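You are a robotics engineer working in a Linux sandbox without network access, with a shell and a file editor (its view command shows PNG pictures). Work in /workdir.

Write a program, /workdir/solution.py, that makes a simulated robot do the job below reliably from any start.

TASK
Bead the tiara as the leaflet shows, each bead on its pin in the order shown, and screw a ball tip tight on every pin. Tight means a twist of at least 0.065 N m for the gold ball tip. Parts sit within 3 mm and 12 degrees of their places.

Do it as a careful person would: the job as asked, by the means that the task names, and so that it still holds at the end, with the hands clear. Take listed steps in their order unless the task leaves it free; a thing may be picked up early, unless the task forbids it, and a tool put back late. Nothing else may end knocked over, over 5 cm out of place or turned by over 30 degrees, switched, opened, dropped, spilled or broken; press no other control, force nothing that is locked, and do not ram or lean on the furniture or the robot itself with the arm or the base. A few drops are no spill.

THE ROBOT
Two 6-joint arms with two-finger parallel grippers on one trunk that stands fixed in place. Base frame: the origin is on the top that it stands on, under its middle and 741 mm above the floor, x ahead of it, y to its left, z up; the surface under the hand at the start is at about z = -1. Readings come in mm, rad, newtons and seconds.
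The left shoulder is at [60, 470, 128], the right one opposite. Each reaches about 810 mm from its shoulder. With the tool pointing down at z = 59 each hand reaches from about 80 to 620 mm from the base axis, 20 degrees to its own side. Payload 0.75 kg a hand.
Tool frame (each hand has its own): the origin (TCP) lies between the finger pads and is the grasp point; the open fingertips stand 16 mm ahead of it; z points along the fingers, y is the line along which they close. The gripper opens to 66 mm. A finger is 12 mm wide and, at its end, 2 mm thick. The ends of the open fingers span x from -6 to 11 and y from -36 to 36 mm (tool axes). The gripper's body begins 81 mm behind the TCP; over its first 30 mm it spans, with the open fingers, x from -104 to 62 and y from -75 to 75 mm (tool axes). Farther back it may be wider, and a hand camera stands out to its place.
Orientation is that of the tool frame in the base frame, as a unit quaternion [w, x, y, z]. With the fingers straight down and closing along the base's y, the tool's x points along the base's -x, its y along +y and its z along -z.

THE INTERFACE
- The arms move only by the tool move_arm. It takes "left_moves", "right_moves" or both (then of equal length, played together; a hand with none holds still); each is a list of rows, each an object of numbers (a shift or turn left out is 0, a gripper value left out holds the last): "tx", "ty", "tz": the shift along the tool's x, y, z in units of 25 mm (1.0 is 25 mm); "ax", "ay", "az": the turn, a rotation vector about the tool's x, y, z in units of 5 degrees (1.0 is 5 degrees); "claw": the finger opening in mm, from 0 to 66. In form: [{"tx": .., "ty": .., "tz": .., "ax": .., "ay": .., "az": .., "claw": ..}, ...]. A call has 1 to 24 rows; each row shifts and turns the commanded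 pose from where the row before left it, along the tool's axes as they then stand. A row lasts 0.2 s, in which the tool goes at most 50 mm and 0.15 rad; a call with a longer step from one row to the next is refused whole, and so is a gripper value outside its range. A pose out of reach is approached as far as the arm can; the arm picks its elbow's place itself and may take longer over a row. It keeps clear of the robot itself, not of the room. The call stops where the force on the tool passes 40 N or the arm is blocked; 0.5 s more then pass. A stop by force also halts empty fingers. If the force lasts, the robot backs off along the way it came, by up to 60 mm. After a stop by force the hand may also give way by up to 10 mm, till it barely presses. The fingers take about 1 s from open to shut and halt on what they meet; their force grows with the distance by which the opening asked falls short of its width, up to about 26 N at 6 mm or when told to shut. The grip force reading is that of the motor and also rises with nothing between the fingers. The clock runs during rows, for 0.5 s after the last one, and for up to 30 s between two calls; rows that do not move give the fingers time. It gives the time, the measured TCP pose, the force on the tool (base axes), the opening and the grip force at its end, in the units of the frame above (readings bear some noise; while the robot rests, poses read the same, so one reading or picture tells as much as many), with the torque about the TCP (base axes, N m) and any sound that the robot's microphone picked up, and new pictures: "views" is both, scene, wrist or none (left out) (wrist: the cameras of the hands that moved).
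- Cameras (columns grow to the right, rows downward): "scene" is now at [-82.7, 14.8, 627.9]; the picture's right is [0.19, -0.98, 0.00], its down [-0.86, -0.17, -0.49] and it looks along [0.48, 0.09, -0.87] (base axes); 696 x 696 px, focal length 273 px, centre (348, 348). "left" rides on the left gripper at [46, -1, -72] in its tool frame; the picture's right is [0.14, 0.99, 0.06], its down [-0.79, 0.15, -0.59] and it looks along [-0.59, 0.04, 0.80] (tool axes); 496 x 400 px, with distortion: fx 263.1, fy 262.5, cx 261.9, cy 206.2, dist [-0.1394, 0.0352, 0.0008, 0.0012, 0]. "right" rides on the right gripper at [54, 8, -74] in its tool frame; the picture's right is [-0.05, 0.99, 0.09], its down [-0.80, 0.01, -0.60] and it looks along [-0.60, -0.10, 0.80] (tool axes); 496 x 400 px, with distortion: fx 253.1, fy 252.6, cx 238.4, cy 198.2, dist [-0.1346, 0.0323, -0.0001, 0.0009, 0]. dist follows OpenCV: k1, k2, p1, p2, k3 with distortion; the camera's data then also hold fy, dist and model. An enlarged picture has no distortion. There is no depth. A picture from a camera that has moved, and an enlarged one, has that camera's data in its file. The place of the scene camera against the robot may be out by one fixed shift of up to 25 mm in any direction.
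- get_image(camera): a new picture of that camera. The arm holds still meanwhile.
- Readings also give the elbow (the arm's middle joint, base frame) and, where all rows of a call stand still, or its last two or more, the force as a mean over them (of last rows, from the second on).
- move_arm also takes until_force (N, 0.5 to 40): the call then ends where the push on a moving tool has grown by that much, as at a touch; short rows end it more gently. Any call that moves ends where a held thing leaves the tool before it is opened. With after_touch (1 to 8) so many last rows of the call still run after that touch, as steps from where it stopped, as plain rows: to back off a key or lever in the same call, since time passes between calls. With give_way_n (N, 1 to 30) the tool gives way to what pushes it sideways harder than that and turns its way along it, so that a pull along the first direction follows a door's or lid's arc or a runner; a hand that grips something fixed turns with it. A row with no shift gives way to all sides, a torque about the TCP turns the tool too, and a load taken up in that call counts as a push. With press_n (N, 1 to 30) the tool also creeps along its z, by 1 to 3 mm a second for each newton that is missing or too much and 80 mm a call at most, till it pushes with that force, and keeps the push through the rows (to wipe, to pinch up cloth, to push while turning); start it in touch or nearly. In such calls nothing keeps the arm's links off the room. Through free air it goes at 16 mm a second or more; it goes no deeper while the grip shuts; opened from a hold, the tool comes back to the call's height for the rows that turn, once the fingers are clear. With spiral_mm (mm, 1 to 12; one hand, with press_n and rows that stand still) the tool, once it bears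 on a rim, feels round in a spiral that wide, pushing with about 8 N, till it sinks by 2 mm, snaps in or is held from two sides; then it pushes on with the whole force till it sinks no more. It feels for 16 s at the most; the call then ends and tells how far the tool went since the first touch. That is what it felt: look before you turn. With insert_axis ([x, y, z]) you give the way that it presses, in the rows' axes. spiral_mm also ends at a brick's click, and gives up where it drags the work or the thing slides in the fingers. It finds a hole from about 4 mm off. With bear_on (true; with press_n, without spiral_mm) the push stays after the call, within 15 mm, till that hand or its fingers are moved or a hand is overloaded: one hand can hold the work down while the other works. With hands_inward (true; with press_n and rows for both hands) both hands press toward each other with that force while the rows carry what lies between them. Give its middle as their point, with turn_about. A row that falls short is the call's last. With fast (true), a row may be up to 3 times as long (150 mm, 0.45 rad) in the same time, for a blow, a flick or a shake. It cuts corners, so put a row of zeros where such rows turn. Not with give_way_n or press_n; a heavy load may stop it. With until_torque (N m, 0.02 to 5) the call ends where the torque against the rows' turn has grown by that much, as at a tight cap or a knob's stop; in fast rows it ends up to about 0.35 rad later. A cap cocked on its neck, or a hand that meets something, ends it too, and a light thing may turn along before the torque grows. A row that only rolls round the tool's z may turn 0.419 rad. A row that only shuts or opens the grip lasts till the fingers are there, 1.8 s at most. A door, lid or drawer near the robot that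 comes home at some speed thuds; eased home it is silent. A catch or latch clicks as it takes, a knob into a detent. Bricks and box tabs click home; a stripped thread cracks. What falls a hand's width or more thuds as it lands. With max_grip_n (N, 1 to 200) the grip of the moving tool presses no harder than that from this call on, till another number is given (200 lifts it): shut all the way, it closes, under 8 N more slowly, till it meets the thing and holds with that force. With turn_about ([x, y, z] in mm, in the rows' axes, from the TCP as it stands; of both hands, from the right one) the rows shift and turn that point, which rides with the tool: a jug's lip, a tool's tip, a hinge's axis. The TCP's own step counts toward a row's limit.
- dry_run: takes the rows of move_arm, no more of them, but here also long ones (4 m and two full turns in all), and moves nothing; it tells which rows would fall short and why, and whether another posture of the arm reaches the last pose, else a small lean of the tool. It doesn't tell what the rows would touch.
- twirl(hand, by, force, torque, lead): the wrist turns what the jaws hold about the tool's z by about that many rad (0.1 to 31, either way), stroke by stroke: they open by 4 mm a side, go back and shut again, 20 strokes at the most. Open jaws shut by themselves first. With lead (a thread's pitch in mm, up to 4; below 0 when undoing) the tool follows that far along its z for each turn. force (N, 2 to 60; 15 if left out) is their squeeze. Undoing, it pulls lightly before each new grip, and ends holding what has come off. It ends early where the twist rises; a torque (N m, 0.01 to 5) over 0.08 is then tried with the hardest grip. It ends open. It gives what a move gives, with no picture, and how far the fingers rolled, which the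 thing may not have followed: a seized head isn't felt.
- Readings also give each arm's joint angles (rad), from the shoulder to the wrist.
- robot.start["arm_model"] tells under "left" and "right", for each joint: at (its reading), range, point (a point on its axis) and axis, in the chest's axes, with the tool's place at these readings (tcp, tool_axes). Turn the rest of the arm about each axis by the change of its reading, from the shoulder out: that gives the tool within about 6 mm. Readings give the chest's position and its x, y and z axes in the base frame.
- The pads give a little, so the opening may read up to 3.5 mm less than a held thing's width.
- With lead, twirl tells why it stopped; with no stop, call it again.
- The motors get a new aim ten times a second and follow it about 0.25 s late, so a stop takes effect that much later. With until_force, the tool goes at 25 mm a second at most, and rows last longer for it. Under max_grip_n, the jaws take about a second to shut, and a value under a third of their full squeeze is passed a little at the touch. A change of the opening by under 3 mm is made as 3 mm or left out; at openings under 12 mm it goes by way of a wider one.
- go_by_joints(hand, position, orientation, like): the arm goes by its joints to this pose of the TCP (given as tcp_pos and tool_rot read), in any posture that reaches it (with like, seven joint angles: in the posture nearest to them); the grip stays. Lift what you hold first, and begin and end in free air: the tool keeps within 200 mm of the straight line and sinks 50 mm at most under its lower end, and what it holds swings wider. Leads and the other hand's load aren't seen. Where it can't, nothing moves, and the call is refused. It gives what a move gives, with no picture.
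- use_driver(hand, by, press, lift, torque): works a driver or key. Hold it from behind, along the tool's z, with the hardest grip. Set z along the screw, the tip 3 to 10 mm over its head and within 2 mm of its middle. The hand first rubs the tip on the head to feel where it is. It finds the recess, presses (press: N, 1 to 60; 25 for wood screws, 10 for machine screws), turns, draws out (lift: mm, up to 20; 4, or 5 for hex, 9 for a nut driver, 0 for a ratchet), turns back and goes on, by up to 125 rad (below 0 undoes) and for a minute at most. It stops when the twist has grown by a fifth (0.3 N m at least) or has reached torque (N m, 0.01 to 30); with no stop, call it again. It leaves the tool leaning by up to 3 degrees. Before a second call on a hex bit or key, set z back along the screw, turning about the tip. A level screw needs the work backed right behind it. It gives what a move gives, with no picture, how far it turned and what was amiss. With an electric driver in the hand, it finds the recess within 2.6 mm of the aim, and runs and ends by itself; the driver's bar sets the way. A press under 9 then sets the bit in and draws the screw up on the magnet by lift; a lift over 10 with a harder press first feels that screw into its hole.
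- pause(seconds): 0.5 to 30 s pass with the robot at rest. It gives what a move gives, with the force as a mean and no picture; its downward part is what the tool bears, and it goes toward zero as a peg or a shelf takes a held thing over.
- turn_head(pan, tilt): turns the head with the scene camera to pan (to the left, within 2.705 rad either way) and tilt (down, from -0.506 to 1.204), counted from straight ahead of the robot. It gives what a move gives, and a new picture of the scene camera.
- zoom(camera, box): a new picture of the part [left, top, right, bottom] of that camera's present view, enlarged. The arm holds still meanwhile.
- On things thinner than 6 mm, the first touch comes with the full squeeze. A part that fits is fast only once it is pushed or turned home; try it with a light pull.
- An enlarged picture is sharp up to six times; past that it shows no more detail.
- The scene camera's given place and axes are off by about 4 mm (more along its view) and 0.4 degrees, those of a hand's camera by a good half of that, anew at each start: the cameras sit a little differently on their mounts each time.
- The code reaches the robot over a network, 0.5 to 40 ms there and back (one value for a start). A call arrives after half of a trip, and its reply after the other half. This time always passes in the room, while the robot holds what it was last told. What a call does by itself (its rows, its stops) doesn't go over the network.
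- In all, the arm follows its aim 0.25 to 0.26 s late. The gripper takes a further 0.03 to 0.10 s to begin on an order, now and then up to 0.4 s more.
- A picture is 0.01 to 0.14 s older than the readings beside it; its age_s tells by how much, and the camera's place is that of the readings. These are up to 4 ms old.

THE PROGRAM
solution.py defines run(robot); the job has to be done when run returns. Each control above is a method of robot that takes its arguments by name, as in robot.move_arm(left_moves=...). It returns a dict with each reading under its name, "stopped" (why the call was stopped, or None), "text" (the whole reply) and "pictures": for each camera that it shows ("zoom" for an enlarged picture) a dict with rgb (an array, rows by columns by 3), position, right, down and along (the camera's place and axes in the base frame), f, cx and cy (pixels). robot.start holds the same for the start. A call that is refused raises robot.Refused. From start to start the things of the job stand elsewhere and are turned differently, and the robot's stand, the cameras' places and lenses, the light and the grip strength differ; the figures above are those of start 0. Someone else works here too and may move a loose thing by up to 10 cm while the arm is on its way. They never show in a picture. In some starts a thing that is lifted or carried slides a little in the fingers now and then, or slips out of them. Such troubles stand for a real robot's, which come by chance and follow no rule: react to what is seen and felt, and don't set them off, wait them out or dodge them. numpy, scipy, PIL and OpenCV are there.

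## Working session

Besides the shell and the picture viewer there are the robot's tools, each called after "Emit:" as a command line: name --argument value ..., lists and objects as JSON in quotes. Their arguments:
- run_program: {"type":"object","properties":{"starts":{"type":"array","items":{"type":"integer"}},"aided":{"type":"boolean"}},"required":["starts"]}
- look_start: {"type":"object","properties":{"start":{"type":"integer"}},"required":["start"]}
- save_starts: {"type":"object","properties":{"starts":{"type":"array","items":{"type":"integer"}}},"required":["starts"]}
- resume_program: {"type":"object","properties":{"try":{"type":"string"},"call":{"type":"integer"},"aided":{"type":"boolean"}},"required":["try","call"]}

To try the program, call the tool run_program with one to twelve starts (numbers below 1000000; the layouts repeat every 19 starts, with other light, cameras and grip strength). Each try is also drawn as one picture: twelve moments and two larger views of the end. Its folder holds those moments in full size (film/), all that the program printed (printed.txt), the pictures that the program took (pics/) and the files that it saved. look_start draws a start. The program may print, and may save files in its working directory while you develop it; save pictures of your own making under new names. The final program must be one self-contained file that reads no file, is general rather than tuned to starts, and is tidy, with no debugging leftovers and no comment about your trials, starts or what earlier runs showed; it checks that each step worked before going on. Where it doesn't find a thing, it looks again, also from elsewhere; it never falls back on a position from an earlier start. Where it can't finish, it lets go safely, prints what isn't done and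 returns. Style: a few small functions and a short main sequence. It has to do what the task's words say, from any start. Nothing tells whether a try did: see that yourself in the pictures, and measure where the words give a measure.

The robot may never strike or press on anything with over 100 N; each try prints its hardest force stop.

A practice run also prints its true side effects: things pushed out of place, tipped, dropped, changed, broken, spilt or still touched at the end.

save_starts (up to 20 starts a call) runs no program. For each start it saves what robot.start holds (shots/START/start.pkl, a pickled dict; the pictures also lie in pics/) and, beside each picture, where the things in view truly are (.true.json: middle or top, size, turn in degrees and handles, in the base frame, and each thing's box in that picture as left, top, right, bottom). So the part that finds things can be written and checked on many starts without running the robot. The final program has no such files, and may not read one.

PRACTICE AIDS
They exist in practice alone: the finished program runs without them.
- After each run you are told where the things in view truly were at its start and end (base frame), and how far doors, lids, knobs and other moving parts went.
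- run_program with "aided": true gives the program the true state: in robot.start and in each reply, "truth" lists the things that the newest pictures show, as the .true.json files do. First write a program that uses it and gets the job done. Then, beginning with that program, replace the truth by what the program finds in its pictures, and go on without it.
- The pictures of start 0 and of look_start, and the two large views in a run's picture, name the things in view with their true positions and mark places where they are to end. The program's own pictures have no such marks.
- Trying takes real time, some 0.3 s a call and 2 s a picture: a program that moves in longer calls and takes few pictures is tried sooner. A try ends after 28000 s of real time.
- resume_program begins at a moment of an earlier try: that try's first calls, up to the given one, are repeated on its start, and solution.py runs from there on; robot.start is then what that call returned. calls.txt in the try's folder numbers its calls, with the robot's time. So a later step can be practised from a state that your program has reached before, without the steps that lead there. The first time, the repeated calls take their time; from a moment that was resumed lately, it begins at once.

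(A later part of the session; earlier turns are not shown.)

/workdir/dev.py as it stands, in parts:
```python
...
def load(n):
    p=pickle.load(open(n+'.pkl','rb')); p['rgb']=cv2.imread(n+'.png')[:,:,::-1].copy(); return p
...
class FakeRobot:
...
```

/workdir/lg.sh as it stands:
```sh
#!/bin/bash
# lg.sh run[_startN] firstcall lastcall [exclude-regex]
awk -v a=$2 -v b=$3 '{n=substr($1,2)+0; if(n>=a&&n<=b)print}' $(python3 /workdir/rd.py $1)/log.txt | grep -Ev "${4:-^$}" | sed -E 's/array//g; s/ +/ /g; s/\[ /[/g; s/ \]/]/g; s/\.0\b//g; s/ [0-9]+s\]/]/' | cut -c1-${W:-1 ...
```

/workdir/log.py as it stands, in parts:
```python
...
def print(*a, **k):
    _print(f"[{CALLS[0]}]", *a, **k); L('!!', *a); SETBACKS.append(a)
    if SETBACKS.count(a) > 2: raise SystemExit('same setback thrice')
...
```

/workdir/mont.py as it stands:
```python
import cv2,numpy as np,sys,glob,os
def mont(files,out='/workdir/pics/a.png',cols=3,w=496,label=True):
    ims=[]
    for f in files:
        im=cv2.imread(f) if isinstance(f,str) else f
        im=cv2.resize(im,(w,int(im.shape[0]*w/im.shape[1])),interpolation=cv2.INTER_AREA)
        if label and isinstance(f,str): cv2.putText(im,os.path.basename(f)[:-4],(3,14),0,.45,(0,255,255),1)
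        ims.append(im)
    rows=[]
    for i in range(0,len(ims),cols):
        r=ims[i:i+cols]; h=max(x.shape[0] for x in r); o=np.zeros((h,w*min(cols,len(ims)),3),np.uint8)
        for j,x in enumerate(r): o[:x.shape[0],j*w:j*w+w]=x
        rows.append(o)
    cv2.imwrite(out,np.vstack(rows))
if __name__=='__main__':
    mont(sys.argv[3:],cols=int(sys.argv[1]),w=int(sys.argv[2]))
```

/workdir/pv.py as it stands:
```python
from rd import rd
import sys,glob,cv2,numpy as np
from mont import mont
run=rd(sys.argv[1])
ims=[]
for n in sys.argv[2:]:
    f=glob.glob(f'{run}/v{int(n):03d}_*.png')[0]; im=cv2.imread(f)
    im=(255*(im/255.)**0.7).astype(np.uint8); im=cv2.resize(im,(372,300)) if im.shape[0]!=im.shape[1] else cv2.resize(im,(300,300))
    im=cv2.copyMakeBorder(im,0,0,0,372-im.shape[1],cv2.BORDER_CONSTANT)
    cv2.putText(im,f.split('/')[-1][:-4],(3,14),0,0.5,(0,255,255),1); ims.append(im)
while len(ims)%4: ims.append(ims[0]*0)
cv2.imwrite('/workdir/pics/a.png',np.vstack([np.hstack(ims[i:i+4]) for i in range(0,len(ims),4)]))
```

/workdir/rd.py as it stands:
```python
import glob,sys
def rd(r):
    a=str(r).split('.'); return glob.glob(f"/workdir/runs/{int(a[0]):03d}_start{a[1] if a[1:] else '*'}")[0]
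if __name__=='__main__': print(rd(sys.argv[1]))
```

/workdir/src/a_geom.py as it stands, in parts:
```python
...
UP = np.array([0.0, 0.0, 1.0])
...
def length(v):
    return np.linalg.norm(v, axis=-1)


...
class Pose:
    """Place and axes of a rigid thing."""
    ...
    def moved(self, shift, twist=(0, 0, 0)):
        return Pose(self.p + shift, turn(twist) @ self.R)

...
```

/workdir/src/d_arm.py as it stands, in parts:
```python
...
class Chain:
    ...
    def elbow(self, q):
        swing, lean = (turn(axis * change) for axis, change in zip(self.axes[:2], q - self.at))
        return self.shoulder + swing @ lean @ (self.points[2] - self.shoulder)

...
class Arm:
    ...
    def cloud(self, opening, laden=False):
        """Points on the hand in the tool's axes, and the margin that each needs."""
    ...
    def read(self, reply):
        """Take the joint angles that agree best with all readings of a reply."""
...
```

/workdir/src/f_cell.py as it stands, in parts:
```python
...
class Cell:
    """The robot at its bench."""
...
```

Emit:
run_program --starts '[78,79,80,81,82,83,85,87,89,92,112,132]' --aided true

```text
start 78: the program ran to its end; ended at 1344 s after 820 calls; force stops 0; side effects: none; picture: runs/046_start78/film.png
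truly, at the start (base frame, mm): large purple bead middle [62.0, -97.0, 9.0], turned -174.0 degrees; white bead middle [27.0, 117.0, 6.0], turned -127.0 degrees; red bead middle [72.0, -165.0, 8.0], turned 4.0 degrees; long blue bead middle [147.0, -4.0, 18.0], turned -26.0 degrees; red bead middle [247.0, 85.0, 19.0], turned 115.0 degrees; white bead middle [349.0, 230.0, 17.0], turned 153.0 degrees; red bead middle [159.0, -296.0, 8.0], turned 158.0 degrees; white bead middle [266.0, 314.0, 6.0], turned 136.0 degrees; long blue bead middle [353.0, 148.0, 18.0], turned 43.0 degrees; long blue bead middle [218.0, -156.0, 18.0], turned 1.0 degrees; gold ball tip middle [185.0, -111.0, 18.0], turned 33.0 degrees; gold ball tip middle [89.0, 23.0, 7.0], turned -13.0 degrees; gold ball tip middle [298.0, 171.0, 18.0], turned 84.0 degrees; gold ball tip middle [341.0, -107.0, 6.0], turned 97.0 degrees; gold ball tip middle [195.0, 254.0, 18.0], turned -68.0 degrees; tiara band middle [230.0, -10.0, 57.0], turned -96.0 degrees
truly, at the end (base frame, mm): large purple bead middle [177.0, -4.0, 39.0], turned 107.0 degrees; white bead middle [184.0, -43.0, 52.0], turned 46.0 degrees; red bead middle [177.0, -4.0, 70.0], turned -103.0 degrees; long blue bead middle [177.0, -4.0, 87.0], turned -44.0 degrees; red bead middle [193.0, 34.0, 38.0], turned 81.0 degrees; white bead middle [177.0, -4.0, 55.0], turned 124.0 degrees; red bead middle [184.0, -42.0, 38.0], turned -1.0 degrees; white bead middle [193.0, 34.0, 52.0], turned 93.0 degrees; long blue bead middle [227.0, 54.0, 39.0], turned -31.0 degrees; long blue bead middle [211.0, -71.0, 39.0], turned -71.0 degrees; gold ball tip middle [184.0, -43.0, 67.0], turned -88.0 degrees; gold ball tip middle [177.0, -3.0,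 105.0], turned -148.0 degrees; gold ball tip middle [227.0, 55.0, 56.0], turned -53.0 degrees; gold ball tip middle [212.0, -71.0, 56.0], turned 129.0 degrees; gold ball tip middle [193.0, 33.0, 67.0], turned 155.0 degrees; green bead middle [170.0, 235.0, 19.0], turned -96.0 degrees
[820] The tiara is finished.

start 79: the program ran to its end; ended at 1294 s after 836 calls; force stops 0; side effects: none; picture: runs/046_start79/film.png
truly, at the start (base frame, mm): large purple bead middle [109.0, -334.0, 10.0], turned 14.0 degrees; white bead middle [317.0, -268.0, 18.0], turned 68.0 degrees; red bead middle [260.0, 246.0, 20.0], turned 150.0 degrees; long blue bead middle [78.0, 129.0, 7.0], turned -127.0 degrees; red bead middle [69.0, -159.0, 8.0], turned -1.0 degrees; white bead middle [345.0, -127.0, 18.0], turned 99.0 degrees; red bead middle [291.0, 238.0, 20.0], turned -155.0 degrees; white bead middle [242.0, -245.0, 18.0], turned -111.0 degrees; long blue bead middle [128.0, -164.0, 18.0], turned 131.0 degrees; long blue bead middle [199.0, 257.0, 18.0], turned 11.0 degrees; gold ball tip middle [189.0, 82.0, 19.0], turned 53.0 degrees; gold ball tip middle [102.0, -221.0, 19.0], turned 138.0 degrees; gold ball tip middle [338.0, 203.0, 19.0], turned 50.0 degrees; gold ball tip middle [73.0, -269.0, 8.0], turned -80.0 degrees; gold ball tip middle [246.0, 202.0, 19.0], turned 164.0 degrees; tiara band middle [247.0, -22.0, 59.0], turned -93.0 degrees
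truly, at the end (base frame, mm): large purple bead middle [190.0, -8.0, 41.0], turned 31.0 degrees; white bead middle [206.0, 30.0, 55.0], turned 99.0 degrees; red bead middle [206.0, 31.0, 39.0], turned 45.0 degrees; long blue bead middle [190.0, -9.0, 91.0], turned 48.0 degrees; red bead middle [198.0, -50.0, 39.0], turned -55.0 degrees; white bead middle [190.0, -8.0, 58.0], turned 100.0 degrees; red bead middle [190.0, -8.0, 73.0], turned -177.0 degrees; white bead middle [199.0, -49.0, 55.0], turned -47.0 degrees; long blue bead middle [229.0, -79.0, 41.0], turned -27.0 degrees; long blue bead middle [242.0, 52.0, 41.0], turned -9.0 degrees; gold ball tip middle [190.0, -9.0, 109.0], turned -68.0 degrees; gold ball tip middle [228.0, -79.0, 59.0], turned 44.0 degrees; gold ball tip middle [241.0, 53.0, 59.0], turned -46.0 degrees; gold ball tip middle [198.0, -50.0, 69.0], turned 167.0 degrees; gold ball tip middle [207.0, 30.0, 69.0], turned -48.0 degrees; green bead middle [171.0, 236.0, 20.0], turned -93.0 degrees
[836] The tiara is finished.

start 80: the program ran to its end; ended at 1151 s after 750 calls; force stops 0; side effects: none; picture: runs/046_start80/film.png
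truly, at the start (base frame, mm): large purple bead middle [434.0, 167.0, 14.0], turned 123.0 degrees; white bead middle [183.0, -7.0, 0.0], turned -31.0 degrees; red bead middle [313.0, 135.0, 13.0], turned 75.0 degrees; long blue bead middle [330.0, -131.0, 12.0], turned -7.0 degrees; red bead middle [457.0, 288.0, 13.0], turned -55.0 degrees; white bead middle [269.0, 208.0, 11.0], turned 142.0 degrees; red bead middle [372.0, 282.0, 13.0], turned -157.0 degrees; white bead middle [447.0, 68.0, 11.0], turned -60.0 degrees; long blue bead middle [292.0, -246.0, 12.0], turned -171.0 degrees; long blue bead middle [197.0, 36.0, 0.0], turned 106.0 degrees; gold ball tip middle [207.0, -190.0, 12.0], turned -37.0 degrees; gold ball tip middle [231.0, 41.0, 12.0], turned 116.0 degrees; gold ball tip middle [210.0, 237.0, 1.0], turned -29.0 degrees; gold ball tip middle [328.0, 179.0, 12.0], turned -158.0 degrees; gold ball tip middle [245.0, 0.0, 12.0], turned -106.0 degrees; tiara band middle [343.0, 25.0, 51.0], turned -97.0 degrees
truly, at the end (base frame, mm): large purple bead middle [289.0, 35.0, 34.0], turned 45.0 degrees; white bead middle [293.0, -5.0, 47.0], turned -78.0 degrees; red bead middle [293.0, -5.0, 32.0], turned 52.0 degrees; long blue bead middle [289.0, 35.0, 83.0], turned 133.0 degrees; red bead middle [290.0, 35.0, 65.0], turned -112.0 degrees; white bead middle [308.0, 72.0, 47.0], turned 139.0 degrees; red bead middle [308.0, 71.0, 32.0], turned 79.0 degrees; white bead middle [290.0, 35.0, 50.0], turned -155.0 degrees; long blue bead middle [321.0, -37.0, 34.0], turned -21.0 degrees; long blue bead middle [344.0, 92.0, 34.0], turned -34.0 degrees; gold ball tip middle [294.0, -5.0, 62.0], turned 83.0 degrees; gold ball tip middle [289.0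, 35.0, 100.0], turned -74.0 degrees; gold ball tip middle [343.0, 91.0, 51.0], turned 165.0 degrees; gold ball tip middle [308.0, 72.0, 62.0], turned -33.0 degrees; gold ball tip middle [321.0, -36.0, 51.0], turned 178.0 degrees; green bead middle [285.0, 275.0, 13.0], turned -97.0 degrees
[750] The tiara is finished.

start 81: the program ran to its end; ended at 1151 s after 726 calls; force stops 0; side effects: none; picture: runs/046_start81/film.png
truly, at the start (base frame, mm): large purple bead middle [352.0, -242.0, 16.0], turned -153.0 degrees; white bead middle [170.0, 36.0, 1.0], turned -155.0 degrees; red bead middle [281.0, -195.0, 15.0], turned -60.0 degrees; long blue bead middle [211.0, -92.0, 13.0], turned 152.0 degrees; red bead middle [326.0, 313.0, 15.0], turned -124.0 degrees; white bead middle [203.0, -18.0, 13.0], turned 77.0 degrees; red bead middle [142.0, 145.0, 3.0], turned 24.0 degrees; white bead middle [371.0, 298.0, 13.0], turned 49.0 degrees; long blue bead middle [341.0, -82.0, 13.0], turned -126.0 degrees; long blue bead middle [375.0, 241.0, 13.0], turned 135.0 degrees; gold ball tip middle [237.0, 211.0, 14.0], turned -129.0 degrees; gold ball tip middle [425.0, -216.0, 14.0], turned -105.0 degrees; gold ball tip middle [188.0, -54.0, 2.0], turned -78.0 degrees; gold ball tip middle [181.0, 141.0, 14.0], turned -27.0 degrees; gold ball tip middle [267.0, -62.0, 14.0], turned 150.0 degrees; tiara band middle [327.0, 49.0, 55.0], turned -83.0 degrees
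truly, at the end (base frame, mm): large purple bead middle [269.0, 47.0, 36.0], turned 167.0 degrees; white bead middle [269.0, 48.0, 54.0], turned -58.0 degrees; red bead middle [284.0, 9.0, 35.0], turned 6.0 degrees; long blue bead middle [269.0, 48.0, 88.0], turned -150.0 degrees; red bead middle [279.0, 89.0, 35.0], turned 175.0 degrees; white bead middle [285.0, 8.0, 50.0], turned 118.0 degrees; red bead middle [269.0, 47.0, 69.0], turned -46.0 degrees; white bead middle [279.0, 90.0, 50.0], turned -31.0 degrees; long blue bead middle [318.0, -17.0, 36.0], turned -17.0 degrees; long blue bead middle [311.0, 118.0, 36.0], turned 66.0 degrees; gold ball tip middle [279.0, 89.0, 66.0], turned -102.0 degrees; gold ball tip middle [284.0, 8.0, 66.0], turned 122.0 degrees; gold ball tip middle [269.0, 48.0, 106.0], turned -129.0 degrees; gold ball tip middle [311.0, 118.0, 55.0], turned -174.0 degrees; gold ball tip middle [319.0, -17.0, 55.0], turned -23.0 degrees; green bead middle [207.0, 290.0, 15.0], turned -83.0 degrees
[649] ball tip for the centre pin: the ball tip is held badly for the centre pin
[726] The tiara is finished.

start 82: the program ran to its end; ended at 1383 s after 849 calls; force stops 0; side effects: none; picture: runs/046_start82/film.png
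truly, at the start (base frame, mm): large purple bead middle [163.0, 71.0, 4.0], turned -83.0 degrees; white bead middle [434.0, 203.0, 12.0], turned -115.0 degrees; red bead middle [176.0, -134.0, 2.0], turned -147.0 degrees; long blue bead middle [317.0, 255.0, 12.0], turned -157.0 degrees; red bead middle [205.0, -238.0, 13.0], turned 2.0 degrees; white bead middle [315.0, 85.0, 12.0], turned -177.0 degrees; red bead middle [200.0, 269.0, 13.0], turned 94.0 degrees; white bead middle [415.0, 28.0, 12.0], turned 68.0 degrees; long blue bead middle [438.0, -56.0, 12.0], turned 148.0 degrees; long blue bead middle [220.0, -92.0, 12.0], turned 163.0 degrees; gold ball tip middle [297.0, 132.0, 13.0], turned -1.0 degrees; gold ball tip middle [380.0, -249.0, 13.0], turned 156.0 degrees; gold ball tip middle [365.0, 88.0, 13.0], turned 10.0 degrees; gold ball tip middle [253.0, -301.0, 13.0], turned -137.0 degrees; gold ball tip middle [196.0, 9.0, 13.0], turned 73.0 degrees; tiara band middle [325.0, -11.0, 52.0], turned -90.0 degrees
truly, at the end (base frame, mm): large purple bead middle [270.0, -10.0, 34.0], turned -143.0 degrees; white bead middle [284.0, 29.0, 48.0], turned -77.0 degrees; red bead middle [271.0, -10.0, 66.0], turned -76.0 degrees; long blue bead middle [316.0, 55.0, 34.0], turned -149.0 degrees; red bead middle [282.0, -49.0, 33.0], turned 160.0 degrees; white bead middle [270.0, -10.0, 51.0], turned -178.0 degrees; red bead middle [283.0, 29.0, 33.0], turned 17.0 degrees; white bead middle [282.0, -49.0, 48.0], turned -6.0 degrees; long blue bead middle [270.0, -10.0, 84.0], turned -72.0 degrees; long blue bead middle [314.0, -76.0, 34.0], turned -70.0 degrees; gold ball tip middle [283.0, 29.0, 63.0], turned -173.0 degrees; gold ball tip middle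 [314.0, -76.0, 52.0], turned 142.0 degrees; gold ball tip middle [315.0, 55.0, 52.0], turned 10.0 degrees; gold ball tip middle [282.0, -50.0, 63.0], turned 3.0 degrees; gold ball tip middle [270.0, -10.0, 102.0], turned 53.0 degrees; green bead middle [238.0, 234.0, 13.0], turned -90.0 degrees
[683] ball tip for the right outer pin: the right arm was stopped in row 2 (right hand): the held thing left the tool; the commanded pose is now the measured one
[849] The tiara is finished.

start 83: the program ran to its end; ended at 1206 s after 761 calls; force stops 0; side effects: none; picture: runs/046_start83/film.png
truly, at the start (base frame, mm): large purple bead middle [182.0, 174.0, 10.0], turned -50.0 degrees; white bead middle [304.0, 219.0, 7.0], turned 25.0 degrees; red bead middle [86.0, 156.0, -2.0], turned 174.0 degrees; long blue bead middle [123.0, -19.0, 7.0], turned -68.0 degrees; red bead middle [305.0, -222.0, 8.0], turned 36.0 degrees; white bead middle [16.0, 97.0, -3.0], turned 42.0 degrees; red bead middle [81.0, -124.0, -2.0], turned -100.0 degrees; white bead middle [321.0, 272.0, 7.0], turned 10.0 degrees; long blue bead middle [335.0, 134.0, -3.0], turned 68.0 degrees; long blue bead middle [285.0, 245.0, 7.0], turned -31.0 degrees; gold ball tip middle [322.0, -90.0, 8.0], turned -22.0 degrees; gold ball tip middle [169.0, -262.0, -2.0], turned -89.0 degrees; gold ball tip middle [181.0, -74.0, 8.0], turned 30.0 degrees; gold ball tip middle [254.0, -243.0, -2.0], turned 115.0 degrees; gold ball tip middle [288.0, 178.0, 8.0], turned 75.0 degrees; tiara leaflet middle [465.0, 18.0, 123.0], turned -86.0 degrees
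truly, at the end (base frame, mm): large purple bead middle [172.0, 34.0, 27.0], turned -58.0 degrees; white bead middle [173.0, 34.0, 42.0], turned -108.0 degrees; red bead middle [184.0, 69.0, 26.0], turned -118.0 degrees; long blue bead middle [211.0, -26.0, 27.0], turned 58.0 degrees; red bead middle [182.0, -2.0, 26.0], turned 79.0 degrees; white bead middle [183.0, -2.0, 39.0], turned -149.0 degrees; red bead middle [173.0, 34.0, 56.0], turned 131.0 degrees; white bead middle [184.0, 69.0, 39.0], turned -26.0 degrees; long blue bead middle [173.0, 34.0, 72.0], turned -166.0 degrees; long blue bead middle [215.0, 91.0, 27.0], turned 83.0 degrees; gold ball tip middle [211.0, -26.0, 43.0], turned -84.0 degrees; gold ball tip middle [183.0, -2.0, 53.0], turned 125.0 degrees; gold ball tip middle [214.0, 91.0, 43.0], turned 28.0 degrees; gold ball tip middle [173.0, 33.0, 88.0], turned 119.0 degrees; gold ball tip middle [185.0, 69.0, 53.0], turned -161.0 degrees; green bead middle [140.0, 249.0, 8.0], turned -89.0 degrees
[761] The tiara is finished.

start 85: the program ran to its end; ended at 1274 s after 839 calls; force stops 0; side effects: none; picture: runs/046_start85/film.png
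truly, at the start (base frame, mm): large purple bead middle [158.0, -33.0, 15.0], turned 158.0 degrees; white bead middle [342.0, 71.0, 12.0], turned -37.0 degrees; red bead middle [344.0, -186.0, 13.0], turned -175.0 degrees; long blue bead middle [144.0, -167.0, 12.0], turned 173.0 degrees; red bead middle [275.0, 46.0, 13.0], turned -91.0 degrees; white bead middle [365.0, -122.0, 12.0], turned 41.0 degrees; red bead middle [273.0, -321.0, 13.0], turned -84.0 degrees; white bead middle [308.0, 37.0, 12.0], turned -63.0 degrees; long blue bead middle [336.0, -307.0, 12.0], turned 124.0 degrees; long blue bead middle [395.0, 81.0, 12.0], turned -154.0 degrees; gold ball tip middle [280.0, -163.0, 13.0], turned 28.0 degrees; gold ball tip middle [298.0, -261.0, 13.0], turned -137.0 degrees; gold ball tip middle [197.0, -37.0, 13.0], turned 10.0 degrees; gold ball tip middle [319.0, 88.0, 13.0], turned -127.0 degrees; gold ball tip middle [136.0, 143.0, 2.0], turned -62.0 degrees; tiara band middle [278.0, -67.0, 52.0], turned -93.0 degrees
truly, at the end (base frame, mm): large purple bead middle [222.0, -60.0, 34.0], turned -141.0 degrees; white bead middle [238.0, -22.0, 48.0], turned -143.0 degrees; red bead middle [222.0, -60.0, 66.0], turned -102.0 degrees; long blue bead middle [222.0, -60.0, 84.0], turned 35.0 degrees; red bead middle [237.0, -22.0, 33.0], turned 178.0 degrees; white bead middle [230.0, -100.0, 48.0], turned 67.0 degrees; red bead middle [229.0, -100.0, 33.0], turned 37.0 degrees; white bead middle [222.0, -60.0, 51.0], turned -28.0 degrees; long blue bead middle [259.0, -128.0, 34.0], turned 96.0 degrees; long blue bead middle [272.0, 1.0, 34.0], turned -16.0 degrees; gold ball tip middle [259.0, -128.0, 52.0], turned -92.0 degrees; gold ball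 tip middle [230.0, -100.0, 62.0], turned 92.0 degrees; gold ball tip middle [222.0, -60.0, 101.0], turned -107.0 degrees; gold ball tip middle [237.0, -22.0, 62.0], turned 46.0 degrees; gold ball tip middle [272.0, 1.0, 52.0], turned 175.0 degrees; yellow bead middle [237.0, -305.0, 12.0], turned -93.0 degrees
[718] ball tip for the left outer pin: the ball tip is not seen on the left outer pin
[789] ball tip for the centre pin: the ball tip is not seen on the centre pin
[839] The tiara is finished.

start 87: the program ran to its end; ended at 1417 s after 926 calls; force stops 0; side effects: none; picture: runs/046_start87/film.png
truly, at the start (base frame, mm): large purple bead middle [195.0, 159.0, 17.0], turned -164.0 degrees; white bead middle [98.0, 52.0, 3.0], turned 34.0 degrees; red bead middle [110.0, 123.0, 5.0], turned 111.0 degrees; long blue bead middle [157.0, 66.0, 14.0], turned -68.0 degrees; red bead middle [94.0, -146.0, 4.0], turned -42.0 degrees; white bead middle [340.0, 95.0, 14.0], turned 150.0 degrees; red bead middle [209.0, -292.0, 4.0], turned 167.0 degrees; white bead middle [223.0, 207.0, 14.0], turned -167.0 degrees; long blue bead middle [117.0, -96.0, 3.0], turned -50.0 degrees; long blue bead middle [100.0, 140.0, 3.0], turned -172.0 degrees; gold ball tip middle [288.0, 188.0, 15.0], turned -59.0 degrees; gold ball tip middle [155.0, -76.0, 15.0], turned 48.0 degrees; gold ball tip middle [109.0, -235.0, 4.0], turned -75.0 degrees; gold ball tip middle [160.0, 150.0, 15.0], turned 158.0 degrees; tiara band middle [266.0, 9.0, 52.0], turned -88.0 degrees; yellow bead middle [251.0, -222.0, 14.0], turned -88.0 degrees
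truly, at the end (base frame, mm): large purple bead middle [211.0, 11.0, 35.0], turned -98.0 degrees; white bead middle [221.0, -27.0, 48.0], turned -70.0 degrees; red bead middle [223.0, 48.0, 34.0], turned -20.0 degrees; long blue bead middle [210.0, 10.0, 82.0], turned -119.0 degrees; red bead middle [211.0, 10.0, 65.0], turned -64.0 degrees; white bead middle [211.0, 10.0, 51.0], turned 172.0 degrees; red bead middle [221.0, -27.0, 34.0], turned -178.0 degrees; white bead middle [223.0, 48.0, 48.0], turned 132.0 degrees; long blue bead middle [251.0, -52.0, 35.0], turned -89.0 degrees; long blue bead middle [254.0, 71.0, 35.0], turned -46.0 degrees; gold ball tip middle [223.0, 47.0, 62.0], turned 39.0 degrees; gold ball tip middle [221.0, -27.0, 62.0], turned 42.0 degrees; gold ball tip middle [211.0, 10.0, 99.0], turned 44.0 degrees; gold ball tip middle [251.0, -52.0, 52.0], turned -165.0 degrees; gold ball tip middle [254.0, 71.0, 52.0], turned 124.0 degrees; green bead middle [173.0, 236.0, 15.0], turned -88.0 degrees
[926] The tiara is finished.

start 89: the program ran to its end; ended at 1356 s after 816 calls; force stops 0; side effects: none; picture: runs/046_start89/film.png
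truly, at the start (base frame, mm): large purple bead middle [159.0, 233.0, 12.0], turned 23.0 degrees; white bead middle [67.0, 196.0, 9.0], turned 158.0 degrees; red bead middle [124.0, 181.0, 11.0], turned -102.0 degrees; long blue bead middle [129.0, 29.0, 10.0], turned 52.0 degrees; red bead middle [96.0, 61.0, 11.0], turned -36.0 degrees; white bead middle [269.0, -179.0, 9.0], turned -100.0 degrees; red bead middle [239.0, -123.0, 11.0], turned 21.0 degrees; white bead middle [247.0, 204.0, 9.0], turned 177.0 degrees; long blue bead middle [47.0, 240.0, -1.0], turned -134.0 degrees; long blue bead middle [219.0, 403.0, -2.0], turned 46.0 degrees; gold ball tip middle [336.0, 366.0, -1.0], turned -90.0 degrees; gold ball tip middle [307.0, -67.0, 10.0], turned 147.0 degrees; gold ball tip middle [45.0, 289.0, -1.0], turned -103.0 degrees; gold ball tip middle [116.0, -167.0, 10.0], turned 138.0 degrees; green bead middle [103.0, 321.0, 11.0], turned -87.0 degrees; tiara leaflet middle [432.0, 77.0, 124.0], turned -88.0 degrees
truly, at the end (base frame, mm): large purple bead middle [144.0, 93.0, 31.0], turned 4.0 degrees; white bead middle [144.0, 93.0, 47.0], turned 172.0 degrees; red bead middle [156.0, 130.0, 30.0], turned 178.0 degrees; long blue bead middle [187.0, 30.0, 31.0], turned -102.0 degrees; red bead middle [144.0, 93.0, 62.0], turned -119.0 degrees; white bead middle [157.0, 56.0, 44.0], turned -50.0 degrees; red bead middle [156.0, 55.0, 30.0], turned 43.0 degrees; white bead middle [156.0, 131.0, 44.0], turned 112.0 degrees; long blue bead middle [144.0, 93.0, 79.0], turned -150.0 degrees; long blue bead middle [187.0, 156.0, 31.0], turned 144.0 degrees; gold ball tip middle [187.0, 156.0, 48.0], turned 21.0 degrees; gold ball tip middle [187.0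, 30.0, 48.0], turned -4.0 degrees; gold ball tip middle [144.0, 93.0, 96.0], turned -112.0 degrees; gold ball tip middle [156.0, 55.0, 58.0], turned 16.0 degrees; gold ball tip middle [156.0, 131.0, 58.0], turned -6.0 degrees; green bead middle [102.0, 323.0, 11.0], turned -87.0 degrees
[816] The tiara is finished.

start 92: the program ran to its end; ended at 1181 s after 737 calls; force stops 0; side effects: none; picture: runs/046_start92/film.png
truly, at the start (base frame, mm): large purple bead middle [144.0, 102.0, 7.0], turned -9.0 degrees; white bead middle [375.0, -273.0, 15.0], turned 119.0 degrees; red bead middle [383.0, 121.0, 16.0], turned -57.0 degrees; long blue bead middle [400.0, 215.0, 15.0], turned -175.0 degrees; red bead middle [205.0, -283.0, 16.0], turned -116.0 degrees; white bead middle [412.0, 165.0, 15.0], turned 161.0 degrees; red bead middle [152.0, -157.0, 6.0], turned 51.0 degrees; white bead middle [389.0, -183.0, 15.0], turned 85.0 degrees; long blue bead middle [404.0, -93.0, 15.0], turned -177.0 degrees; long blue bead middle [206.0, -116.0, 15.0], turned 106.0 degrees; gold ball tip middle [222.0, -7.0, 16.0], turned -57.0 degrees; gold ball tip middle [270.0, 207.0, 16.0], turned -50.0 degrees; gold ball tip middle [316.0, -252.0, 16.0], turned 104.0 degrees; tiara band middle [305.0, -33.0, 53.0], turned -90.0 degrees; tiara bead board middle [297.0, -33.0, 10.0], turned -90.0 degrees; green bead middle [224.0, 194.0, 16.0], turned -90.0 degrees
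truly, at the end (base frame, mm): large purple bead middle [253.0, -32.0, 36.0], turned -91.0 degrees; white bead middle [263.0, -69.0, 49.0], turned -144.0 degrees; red bead middle [267.0, 5.0, 35.0], turned -135.0 degrees; long blue bead middle [298.0, 27.0, 36.0], turned -15.0 degrees; red bead middle [262.0, -68.0, 35.0], turned -42.0 degrees; white bead middle [267.0, 4.0, 49.0], turned 115.0 degrees; red bead middle [253.0, -32.0, 66.0], turned 161.0 degrees; white bead middle [253.0, -32.0, 52.0], turned 134.0 degrees; long blue bead middle [254.0, -32.0, 82.0], turned -7.0 degrees; gold ball tip middle [291.0, -95.0, 53.0], turned 65.0 degrees; gold ball tip middle [297.0, 27.0, 53.0], turned -25.0 degrees; gold ball tip middle [266.0, 4.0, 62.0], turned 86.0 degrees; gold ball tip middle [253.0, -32.0, 99.0], turned 53.0 degrees; gold ball tip middle [262.0, -69.0, 62.0], turned -131.0 degrees; yellow bead middle [281.0, -262.0, 15.0], turned -90.0 degrees; green bead middle [224.0, 192.0, 16.0], turned -90.0 degrees
[737] The tiara is finished.

start 112: the program ran to its end; ended at 1220 s after 782 calls; force stops 0; side effects: none; picture: runs/046_start112/film.png
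truly, at the start (base frame, mm): large purple bead middle [237.0, -307.0, 18.0], turned 19.0 degrees; white bead middle [212.0, 197.0, 14.0], turned -161.0 degrees; red bead middle [285.0, 76.0, 16.0], turned 153.0 degrees; long blue bead middle [404.0, -101.0, 15.0], turned -168.0 degrees; red bead middle [395.0, 240.0, 16.0], turned -55.0 degrees; white bead middle [197.0, -88.0, 14.0], turned 36.0 degrees; red bead middle [378.0, 81.0, 16.0], turned 176.0 degrees; white bead middle [451.0, 209.0, 14.0], turned -172.0 degrees; long blue bead middle [240.0, -38.0, 15.0], turned -141.0 degrees; long blue bead middle [368.0, 196.0, 15.0], turned 122.0 degrees; gold ball tip middle [188.0, 50.0, 16.0], turned -121.0 degrees; gold ball tip middle [352.0, 126.0, 16.0], turned 23.0 degrees; gold ball tip middle [314.0, 245.0, 16.0], turned 93.0 degrees; gold ball tip middle [245.0, -114.0, 16.0], turned -5.0 degrees; gold ball tip middle [283.0, 266.0, 16.0], turned 81.0 degrees; green bead middle [249.0, 228.0, 16.0], turned -95.0 degrees
truly, at the end (base frame, mm): large purple bead middle [261.0, -26.0, 38.0], turned 61.0 degrees; white bead middle [261.0, -26.0, 55.0], turned -116.0 degrees; red bead middle [267.0, -68.0, 36.0], turned 131.0 degrees; long blue bead middle [296.0, -99.0, 38.0], turned -108.0 degrees; red bead middle [279.0, 13.0, 36.0], turned 135.0 degrees; white bead middle [267.0, -67.0, 52.0], turned 138.0 degrees; red bead middle [261.0, -25.0, 71.0], turned 158.0 degrees; white bead middle [279.0, 14.0, 52.0], turned 140.0 degrees; long blue bead middle [261.0, -26.0, 90.0], turned -47.0 degrees; long blue bead middle [316.0, 36.0, 38.0], turned 31.0 degrees; gold ball tip middle [297.0, -99.0, 57.0], turned -4.0 degrees; gold ball tip middle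 [260.0, -25.0, 108.0], turned -165.0 degrees; gold ball tip middle [315.0, 36.0, 57.0], turned -62.0 degrees; gold ball tip middle [267.0, -68.0, 67.0], turned 140.0 degrees; gold ball tip middle [278.0, 14.0, 67.0], turned 70.0 degrees; yellow bead middle [271.0, -285.0, 14.0], turned -95.0 degrees
[782] The tiara is finished.

start 132: the program ran to its end; ended at 1279 s after 804 calls; force stops 0; side effects: none; picture: runs/046_start132/film.png
truly, at the start (base frame, mm): large purple bead middle [313.0, -108.0, 12.0], turned -162.0 degrees; white bead middle [319.0, 8.0, 9.0], turned 166.0 degrees; red bead middle [60.0, -157.0, 0.0], turned -146.0 degrees; long blue bead middle [245.0, 276.0, 9.0], turned -131.0 degrees; red bead middle [106.0, 225.0, 10.0], turned 41.0 degrees; white bead middle [313.0, -24.0, 9.0], turned 17.0 degrees; red bead middle [183.0, 198.0, 10.0], turned -149.0 degrees; white bead middle [76.0, 129.0, -2.0], turned -45.0 degrees; long blue bead middle [148.0, 244.0, 9.0], turned -47.0 degrees; long blue bead middle [172.0, 376.0, -1.0], turned -180.0 degrees; gold ball tip middle [58.0, 88.0, -1.0], turned 88.0 degrees; gold ball tip middle [84.0, -85.0, 0.0], turned 129.0 degrees; gold ball tip middle [247.0, -92.0, 10.0], turned -123.0 degrees; gold ball tip middle [228.0, -49.0, 10.0], turned 29.0 degrees; gold ball tip middle [220.0, -206.0, 10.0], turned -172.0 degrees; tiara band middle [221.0, 54.0, 47.0], turned -89.0 degrees
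truly, at the end (base frame, mm): large purple bead middle [167.0, 59.0, 30.0], turned -109.0 degrees; white bead middle [179.0, 95.0, 42.0], turned 91.0 degrees; red bead middle [178.0, 22.0, 29.0], turned -102.0 degrees; long blue bead middle [167.0, 59.0, 76.0], turned 18.0 degrees; red bead middle [179.0, 96.0, 29.0], turned 86.0 degrees; white bead middle [178.0, 22.0, 42.0], turned 14.0 degrees; red bead middle [167.0, 59.0, 59.0], turned -147.0 degrees; white bead middle [167.0, 59.0, 45.0], turned -105.0 degrees; long blue bead middle [206.0, -2.0, 30.0], turned -25.0 degrees; long blue bead middle [209.0, 118.0, 30.0], turned -81.0 degrees; gold ball tip middle [179.0, 95.0, 56.0], turned 158.0 degrees; gold ball tip middle [167.0, 59.0, 92.0], turned 118.0 degrees; gold ball tip middle [207.0, -2.0, 46.0], turned 172.0 degrees; gold ball tip middle [209.0, 119.0, 46.0], turned -53.0 degrees; gold ball tip middle [177.0, 22.0, 56.0], turned -4.0 degrees; green bead middle [133.0, 281.0, 10.0], turned -89.0 degrees
[804] The tiara is finished.
```

```bash
cd /workdir; python3 ty.py 046; grep -h "reply:" runs/046*/log.txt | cut -c1-200; cat runs/046*/log.txt | grep "  down" | python3 -c "
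import sys,re,numpy as np
a=np.array([[float(x) for x in re.findall(r'-?\d+\.?\d*',l.split('down')[1])][:6] for l in sys.stdin]); print(len(a),np.sort(np.linalg.norm(a[:,:3],axis=1))[-10:].round(1),np.sort(a[:,5])[-10:])"; ./lg.sh 46.82 672 700 | cut -c1-170; ./lg.sh 46.85 712 719 | cut -c1-170; ./lg.sh 46.85 783 790 | cut -c1-170;  ./lg.sh 46.81 636 650 | cut -c1-170
```

```text
tart112 1037/1043 | 1031/1043 | 1045/1055 | 1040/1041 | 1049/1056
tart132 1295/1299 | 1292/1301 | 1270/1292 | 1294/1299 | 1286/1291
start78 916/918 | 917/919 | 915/915 | 895/915 | 914/921
start79 1291/1296 | 1271/1284 | 1284/1295 | 1290/1296 | 1302/1310
start80 955/952 | 959/964 | 953/967 | 957/961 | 972/985
start81 1046/1052 | 1040/1041 | 1039/1049 | 1034/1036 | 1031/1036
start82 1252/1259 | 1247/1252 | 1266/1270 | 1261/1263 | 1264/1270
start83 905/923 | 906/915 | 915/923 | 912/919 | 919/916
start85 1284/1284 | 1282/1284 | 1285/1286 | 1282/1277 | 1290/1292
start87 1272/1274 | 1270/1264 | 1271/1276 | 1272/1277 | 1274/1278
start89 907/917 | 912/919 | 911/912 | 916/923 | 905/922
start92 890/898 | 892/898 | 895/896 | 890/891 | 899/901
[683 v151 2106s]    reply: right joints allow a turn about the tool's z of: [4.538, -1.396] | stopped in row 2 (right hand): the held thing left the tool; the commanded pose is now the measured one
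250 [3.2 3.8 3.9 4.  4.4 4.5 4.5 6.2 6.2 6.3] [ 5.1  5.6  5.8  6.1  6.2  6.8  8.7 10.1 11.7 31.3]
[674 v150] stroke 191/255 STOP drift [2.7 -0.8 1.] w 13.3 F [-0.9, -1.4, 0.3] T -0.14
[677 v151] top (([2.5, -1.2, 0.]), 'in tool', ([1.6, 2.1, 10.1])) 0.80 true[-4.5 -2.9 -0.5] tilt 0 yaw 145
[682 v151] stroke 17/255 STOP drift [1.1 -0.7 -0.1] w 12.9 F [1.6, 0.8, 0.8] T -0.06
[683 v151] reply: right joints allow a turn about the tool's z of: [4.538, -1.396] | stopped in row 2 (right hand): the held thing left the tool; the 
[683 v151] !! ball tip for the right outer pin: the right arm was stopped in row 2 (right hand): the held thing left the tool; the commanded pose is n
[693 v158] survey [('yell', 305, -255, 14), ('ball', 372, 89, 13), ('ball', 201, 10, 13), ('gree', 244, 234, 15)]
[695 v159] top (([-3.1, 1.8, 0.]), 'in tool', ([0.8, 3.1, 65.6])) 0.83 true[-10. 0.3 -0.5] tilt 0 yaw 141
[697 v160] top (([-3.3, 2. , 0.]), 'in tool', ([-4.6, -1.7, 32.1])) 0.82 true[-10. 0.3 -0.5] tilt 0 yaw 141
[700 v161] top (([-0.2, -0. , 0.]), 'in tool', ([1.3, 0.7, 9.])) 0.80 true[-6.7 -1.7 -0.5] tilt 0 yaw 141
[712 v159] top (([-1.5, 2.8, -0.]), 'in tool', ([1.1, 1.6, 5.9])) 0.52 true[-7.6 8.5 0.1] tilt 0 yaw -153
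[715 v159] stroke 269/270 drift [-1. 0.5 0.4] w 13.4 F [1.4, -4.8, 0.4] T -0.01
[718 v160] top None 0.45 true[-7.1 6.7 -0.7] tilt 0 yaw -62
[718 v160] !! ball tip for the left outer pin: the ball tip is not seen on the left outer pin
[784 v182] held 1.14 [1.5 1. 12.1] moved [-0. 0. 0.1] lean 1 az 2 true[-4.6 3.8 1.4] tilt 2 yaw 43
[784 v182] gap 8.7 [230.5 -60. 118.7] F [-1.2, 7.2, -3.2] true[-3.9 4.4 1.4] tilt 2 yaw -96
[787 v182] start True off [-0.3 0.2 -2.1]
[789 v183] top None 0.41 true[-4.4 4.3 -0.7] tilt 0 yaw 44
[789 v183] !! ball tip for the centre pin: the ball tip is not seen on the centre pin
[638 v142] learn ball 0.77 [190.7 -49.9 2.8] lean 0 az 0 lead 0.47 true[-2.7 -4.1 -0.8] tilt 0 yaw -78
[640 v143] learn ball 0.72 [190.4 -50.8 4.] lean 0 az 0 lead 0.80 true[-2.4 -3.2 -2.] tilt 0 yaw -78
[640 v143] plan left tilt 0 phi 0 open 24 direct 
[643 v144] learn ball 0.79 [191. -53.3 5.4] lean 0 az 0 lead 1.04 true[-3. -0.7 -3.4] tilt 0 yaw -78
[645 v144] down [-0.4 -0.9 1.3] F [0.6, -0.3, 1.9]
[647 v144] take True (([0.7, 0. , 10.1]), 13.8, 27.2)
[649 v145] held 0.80 [0.6 -0.2 9.7] moved [-0.1 -0.2 -0.4] lean 25 az -106 true[-3. 2.9 -4.8] tilt 1 yaw -3
[649 v145] bead 0.80 moved [-1.4 0.9 0.]
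[649 v145] thread True th 0.94 moved [-0.6 0.1 0.] true[-5.3 -0.8 -1.] tilt 0 yaw -87
[649 v145] !! ball tip for the centre pin: the ball tip is held badly for the centre pin
```

```bash
cd /workdir && python3 - <<'EOF'
import re,glob,numpy as np
for f in sorted(glob.glob('runs/046*/log.txt')):
    L=open(f).read().split('\n')
    for i,l in enumerate(L):
        if '  down' in l:
            a=np.array([float(x) for x in re.findall(r'-?\d+\.?\d*',l.split('down')[1])][:6])
            if np.linalg.norm(a[:3])>5 or a[5]>8:
                print(f[5:-8]); print('\n'.join(x[:150] for x in L[i-3:i+3]))
EOF
```

```text
046_start78
[151 v45 426s]   learn red  0.74 [ 162.  -293.     7.3] lean 0 az 0 lead 0.54 true[-3.  -3.   0.7] tilt 0 yaw 158.0
[151 v45 429s]  plan right tilt 12 phi 12 open 23 direct 
[153 v46 436s]   learn red  0.73 [ 162.2 -292.8    7.7] lean 0 az 0 lead 0.69 true[-3.2 -3.2  0.3] tilt 0 yaw 158.0
[155 v46 440s]   down [-0.1 -0.6  0.7] F [-1.1, -0.4, 11.7]
[157 v46 449s]  take True (array([2.4, 0. , 9.7]), 15.8, 25.1)
[159 v47 457s]   held 0.85 [ 1.3 -0.7 14.4] moved [-1.1 -0.7  4.8] lean 1 az -106 true[-0.3 -1.8  1. ] tilt 1 yaw 7.0
046_start79
[75 v29 263s]   learn purp 0.77 [269.5 -20.3  34.2] lean 0 az 0 lead 0.85 true[-1.5 -2.7  0.8] tilt 180 yaw 83.0
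[75 v29 265s]  plan left tilt 0 phi 0 open 32 direct 
[78 v30 277s]   learn purp 0.73 [269.5 -20.7  35. ] lean 0 az 0 lead 1.31 true[-1.5 -2.3  0. ] tilt 180 yaw 83.0
[80 v30 281s]   down [ 1.7 -3.6  4.7] F [2.4, -5.4, -0.6]
[82 v30 287s]  take True (array([ 7.4,  0. , 12.1]), 20.9, 33.0)
[84 v31 290s]   held 0.87 [ 7.1  0.  12.1] moved [-0.2  0.   0.1] lean 0 az -87 true[-1.1 -1.6  0.1] tilt 179 yaw 36.0
046_start81
[649 v145 2015s]   thread True th 0.94 moved [-0.6  0.1  0. ] true[-5.3 -0.8 -1. ] tilt 0 yaw -87.0
[649 v145 2015s] !! ball tip for the centre pin: the ball tip is held badly for the centre pin
[651 v146 2020s]   held 1.00 [ 1.1 -0.2  9.1] moved [ 0.4  0.  -0.6] lean 0 az -33 true[-4.6 -0.2 -5.7] tilt 26 yaw -49.0
[653 v146 2026s]   down [-2.7 -2.4  5.1] F [-4.3, 6.1, 10.1]
[655 v146 2034s]  set down [347.6  18.4  27.4] lean 0 az -31
[663 v153 2048s] survey [('yell', 332, -205, 15), ('ball', 348, 19, 27), ('gree', 211, 293, 16), ('whit', -19, -353, 2)]
046_start85
[111 v35 332s]   learn red  0.72 [284.1  39.6  15.6] lean 0 az 0 lead 0.78 true[-10.1   6.4  -2.6] tilt 0 yaw -91.0
[111 v35 335s]  plan right tilt 12 phi 12 open 27 direct 
[115 v36 349s]   learn red  0.72 [283.5  40.1  16.2] lean 0 az 0 lead 1.17 true[-9.5  5.9 -3.2] tilt 0 yaw -91.0
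[117 v36 352s]   down [ 0.8 -3.4 -5.3] F [0.9, 2.8, 1.7]
[119 v36 357s]  take True (array([ 1.5, -0. ,  3.7]), 17.4, 20.8)
[121 v37 363s]   held 0.74 [1.3 0.  3.7] moved [-0.2  0.   0.1] lean 1 az 39 true[-6.   4.2 -3.3] tilt 1 yaw 179.0
046_start89
[392 v96 1143s]   learn ball 0.64 [147.5 380.4   1.8] lean 0 az 0 lead 0.83 true[ 5.5  0.6 -2.8] tilt 0 yaw -31.0
[392 v96 1145s]  plan left tilt 36 phi 36 open 19 stage 
[395 v97 1156s]   learn ball 0.94 [147.5 380.4   1.7] lean 0 az 0 lead 1.37 true[ 5.5  0.6 -2.7] tilt 0 yaw -31.0
[397 v97 1161s]   down [-0.5  0.5  3.7] F [-0.3, -1.9, 31.3]
[399 v97 1171s]  take True (array([ 0.7,  0. , 13.6]), 12.9, 32.4)
[402 v98 1181s]   held 1.12 [-0.2  0.  14.8] moved [-0.9  0.   1.2] lean 0 az 160 true[ 7.6 -0.  -2. ] tilt 1 yaw 105.0
046_start89
[750 v168 2204s]   down [-0.2 -1.1  0.9] F [0.8, 2.4, 2.2]
[752 v168 2208s]  take True (array([ 3.6,  0. , 12.4]), 12.5, 32.8)
[754 v169 2217s]   held 1.15 [ 2.7 -0.1 12.3] moved [-0.9 -0.1 -0.2] lean 1 az 13 true[ 7.   0.6 -2.5] tilt 4 yaw -119.0
[756 v169 2221s]   down [-0.4 -0.1  1.3] F [0.3, 3.3, 8.7]
[758 v169 2230s]  set down [210.8  80.3  24.5] lean 0 az 161
[760 v170 2236s]   learn ball 0.82 [209.6  79.6  25.3] lean 0 az 0 lead 0.56 true[ 8.4  1.4 -2.3] tilt 0 yaw -119.0
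```

```bash
cd /workdir && python3 pv.py 46.89 95 96 97 98 && cat > /tmp/b1.py <<'EOF'
import sys; sys.path.insert(0,'/workdir')
from col import *
for run,n in (('46.89',97),('46.78',46)):
    d=rd(run); c=Cell(FakeRobot(d+'/start.pkl'))
    p=load(glob.glob(d+f'/v{n:03d}*.pkl')[0][:-4]); a=c.arms[p['side']=='right']; q=p['q']; t=Pose(*p['tool']).moved(-UP*22); print(q,t.p,t.R,a.nominal.elbow(q))
    cl,m=a.cloud(19); P=t(cl); r=length(P[:,:2]-a.chain.shoulder[:2])
    for lo,hi in ((-10,25),(25,60),(60,90),(90,130),(130,170)):
        s=(P[:,2]>lo)&(P[:,2]<hi); i=np.where(s,r,1e9).argmin(); print(lo,hi,r[i].round(),P[i].round(),cl[i].round())
EOF
python3 /tmp/b1.py
```

```text
[ 1.04  0.01  2.49 -0.14  1.24 -0.17] [149.54 371.2    6.29] [[-0.21  0.97 -0.15]
 [ 0.78  0.26  0.57]
 [ 0.59 -0.   -0.81]] [ 91.59 415.91 427.45]
-10 25 114.0 [135. 383.  -1.] [  8. -11.  15.]
25 60 116.0 [112. 366.  54.] [ 32. -38. -36.]
60 90 124.0 [114. 359.  65.] [ 32. -38. -49.]
90 130 118.0 [132. 376. 122.] [ 76. -16. -88.]
130 170 177.0 [130. 307. 145.] [  36.  -36. -145.]
[ 1.12 -0.13  2.42 -0.09  1.07 -0.49] [ 163.94 -290.19   14.44] [[-0.   -1.   -0.01]
 [-0.98  0.   -0.22]
 [ 0.22  0.01 -0.98]] [  69.39 -450.76  432.98]
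-10 25 189.0 [ 144. -301.   22.] [12. 20. -5.]
25 60 170.0 [ 127. -313.   57.] [ 32.  38. -36.]
60 90 155.0 [ 142. -338.   87.] [ 63.  22. -60.]
90 130 143.0 [ 140. -352.  113.] [ 82.  25. -83.]
130 170 183.0 [ 129. -300.  135.] [  36.   36. -115.]
```

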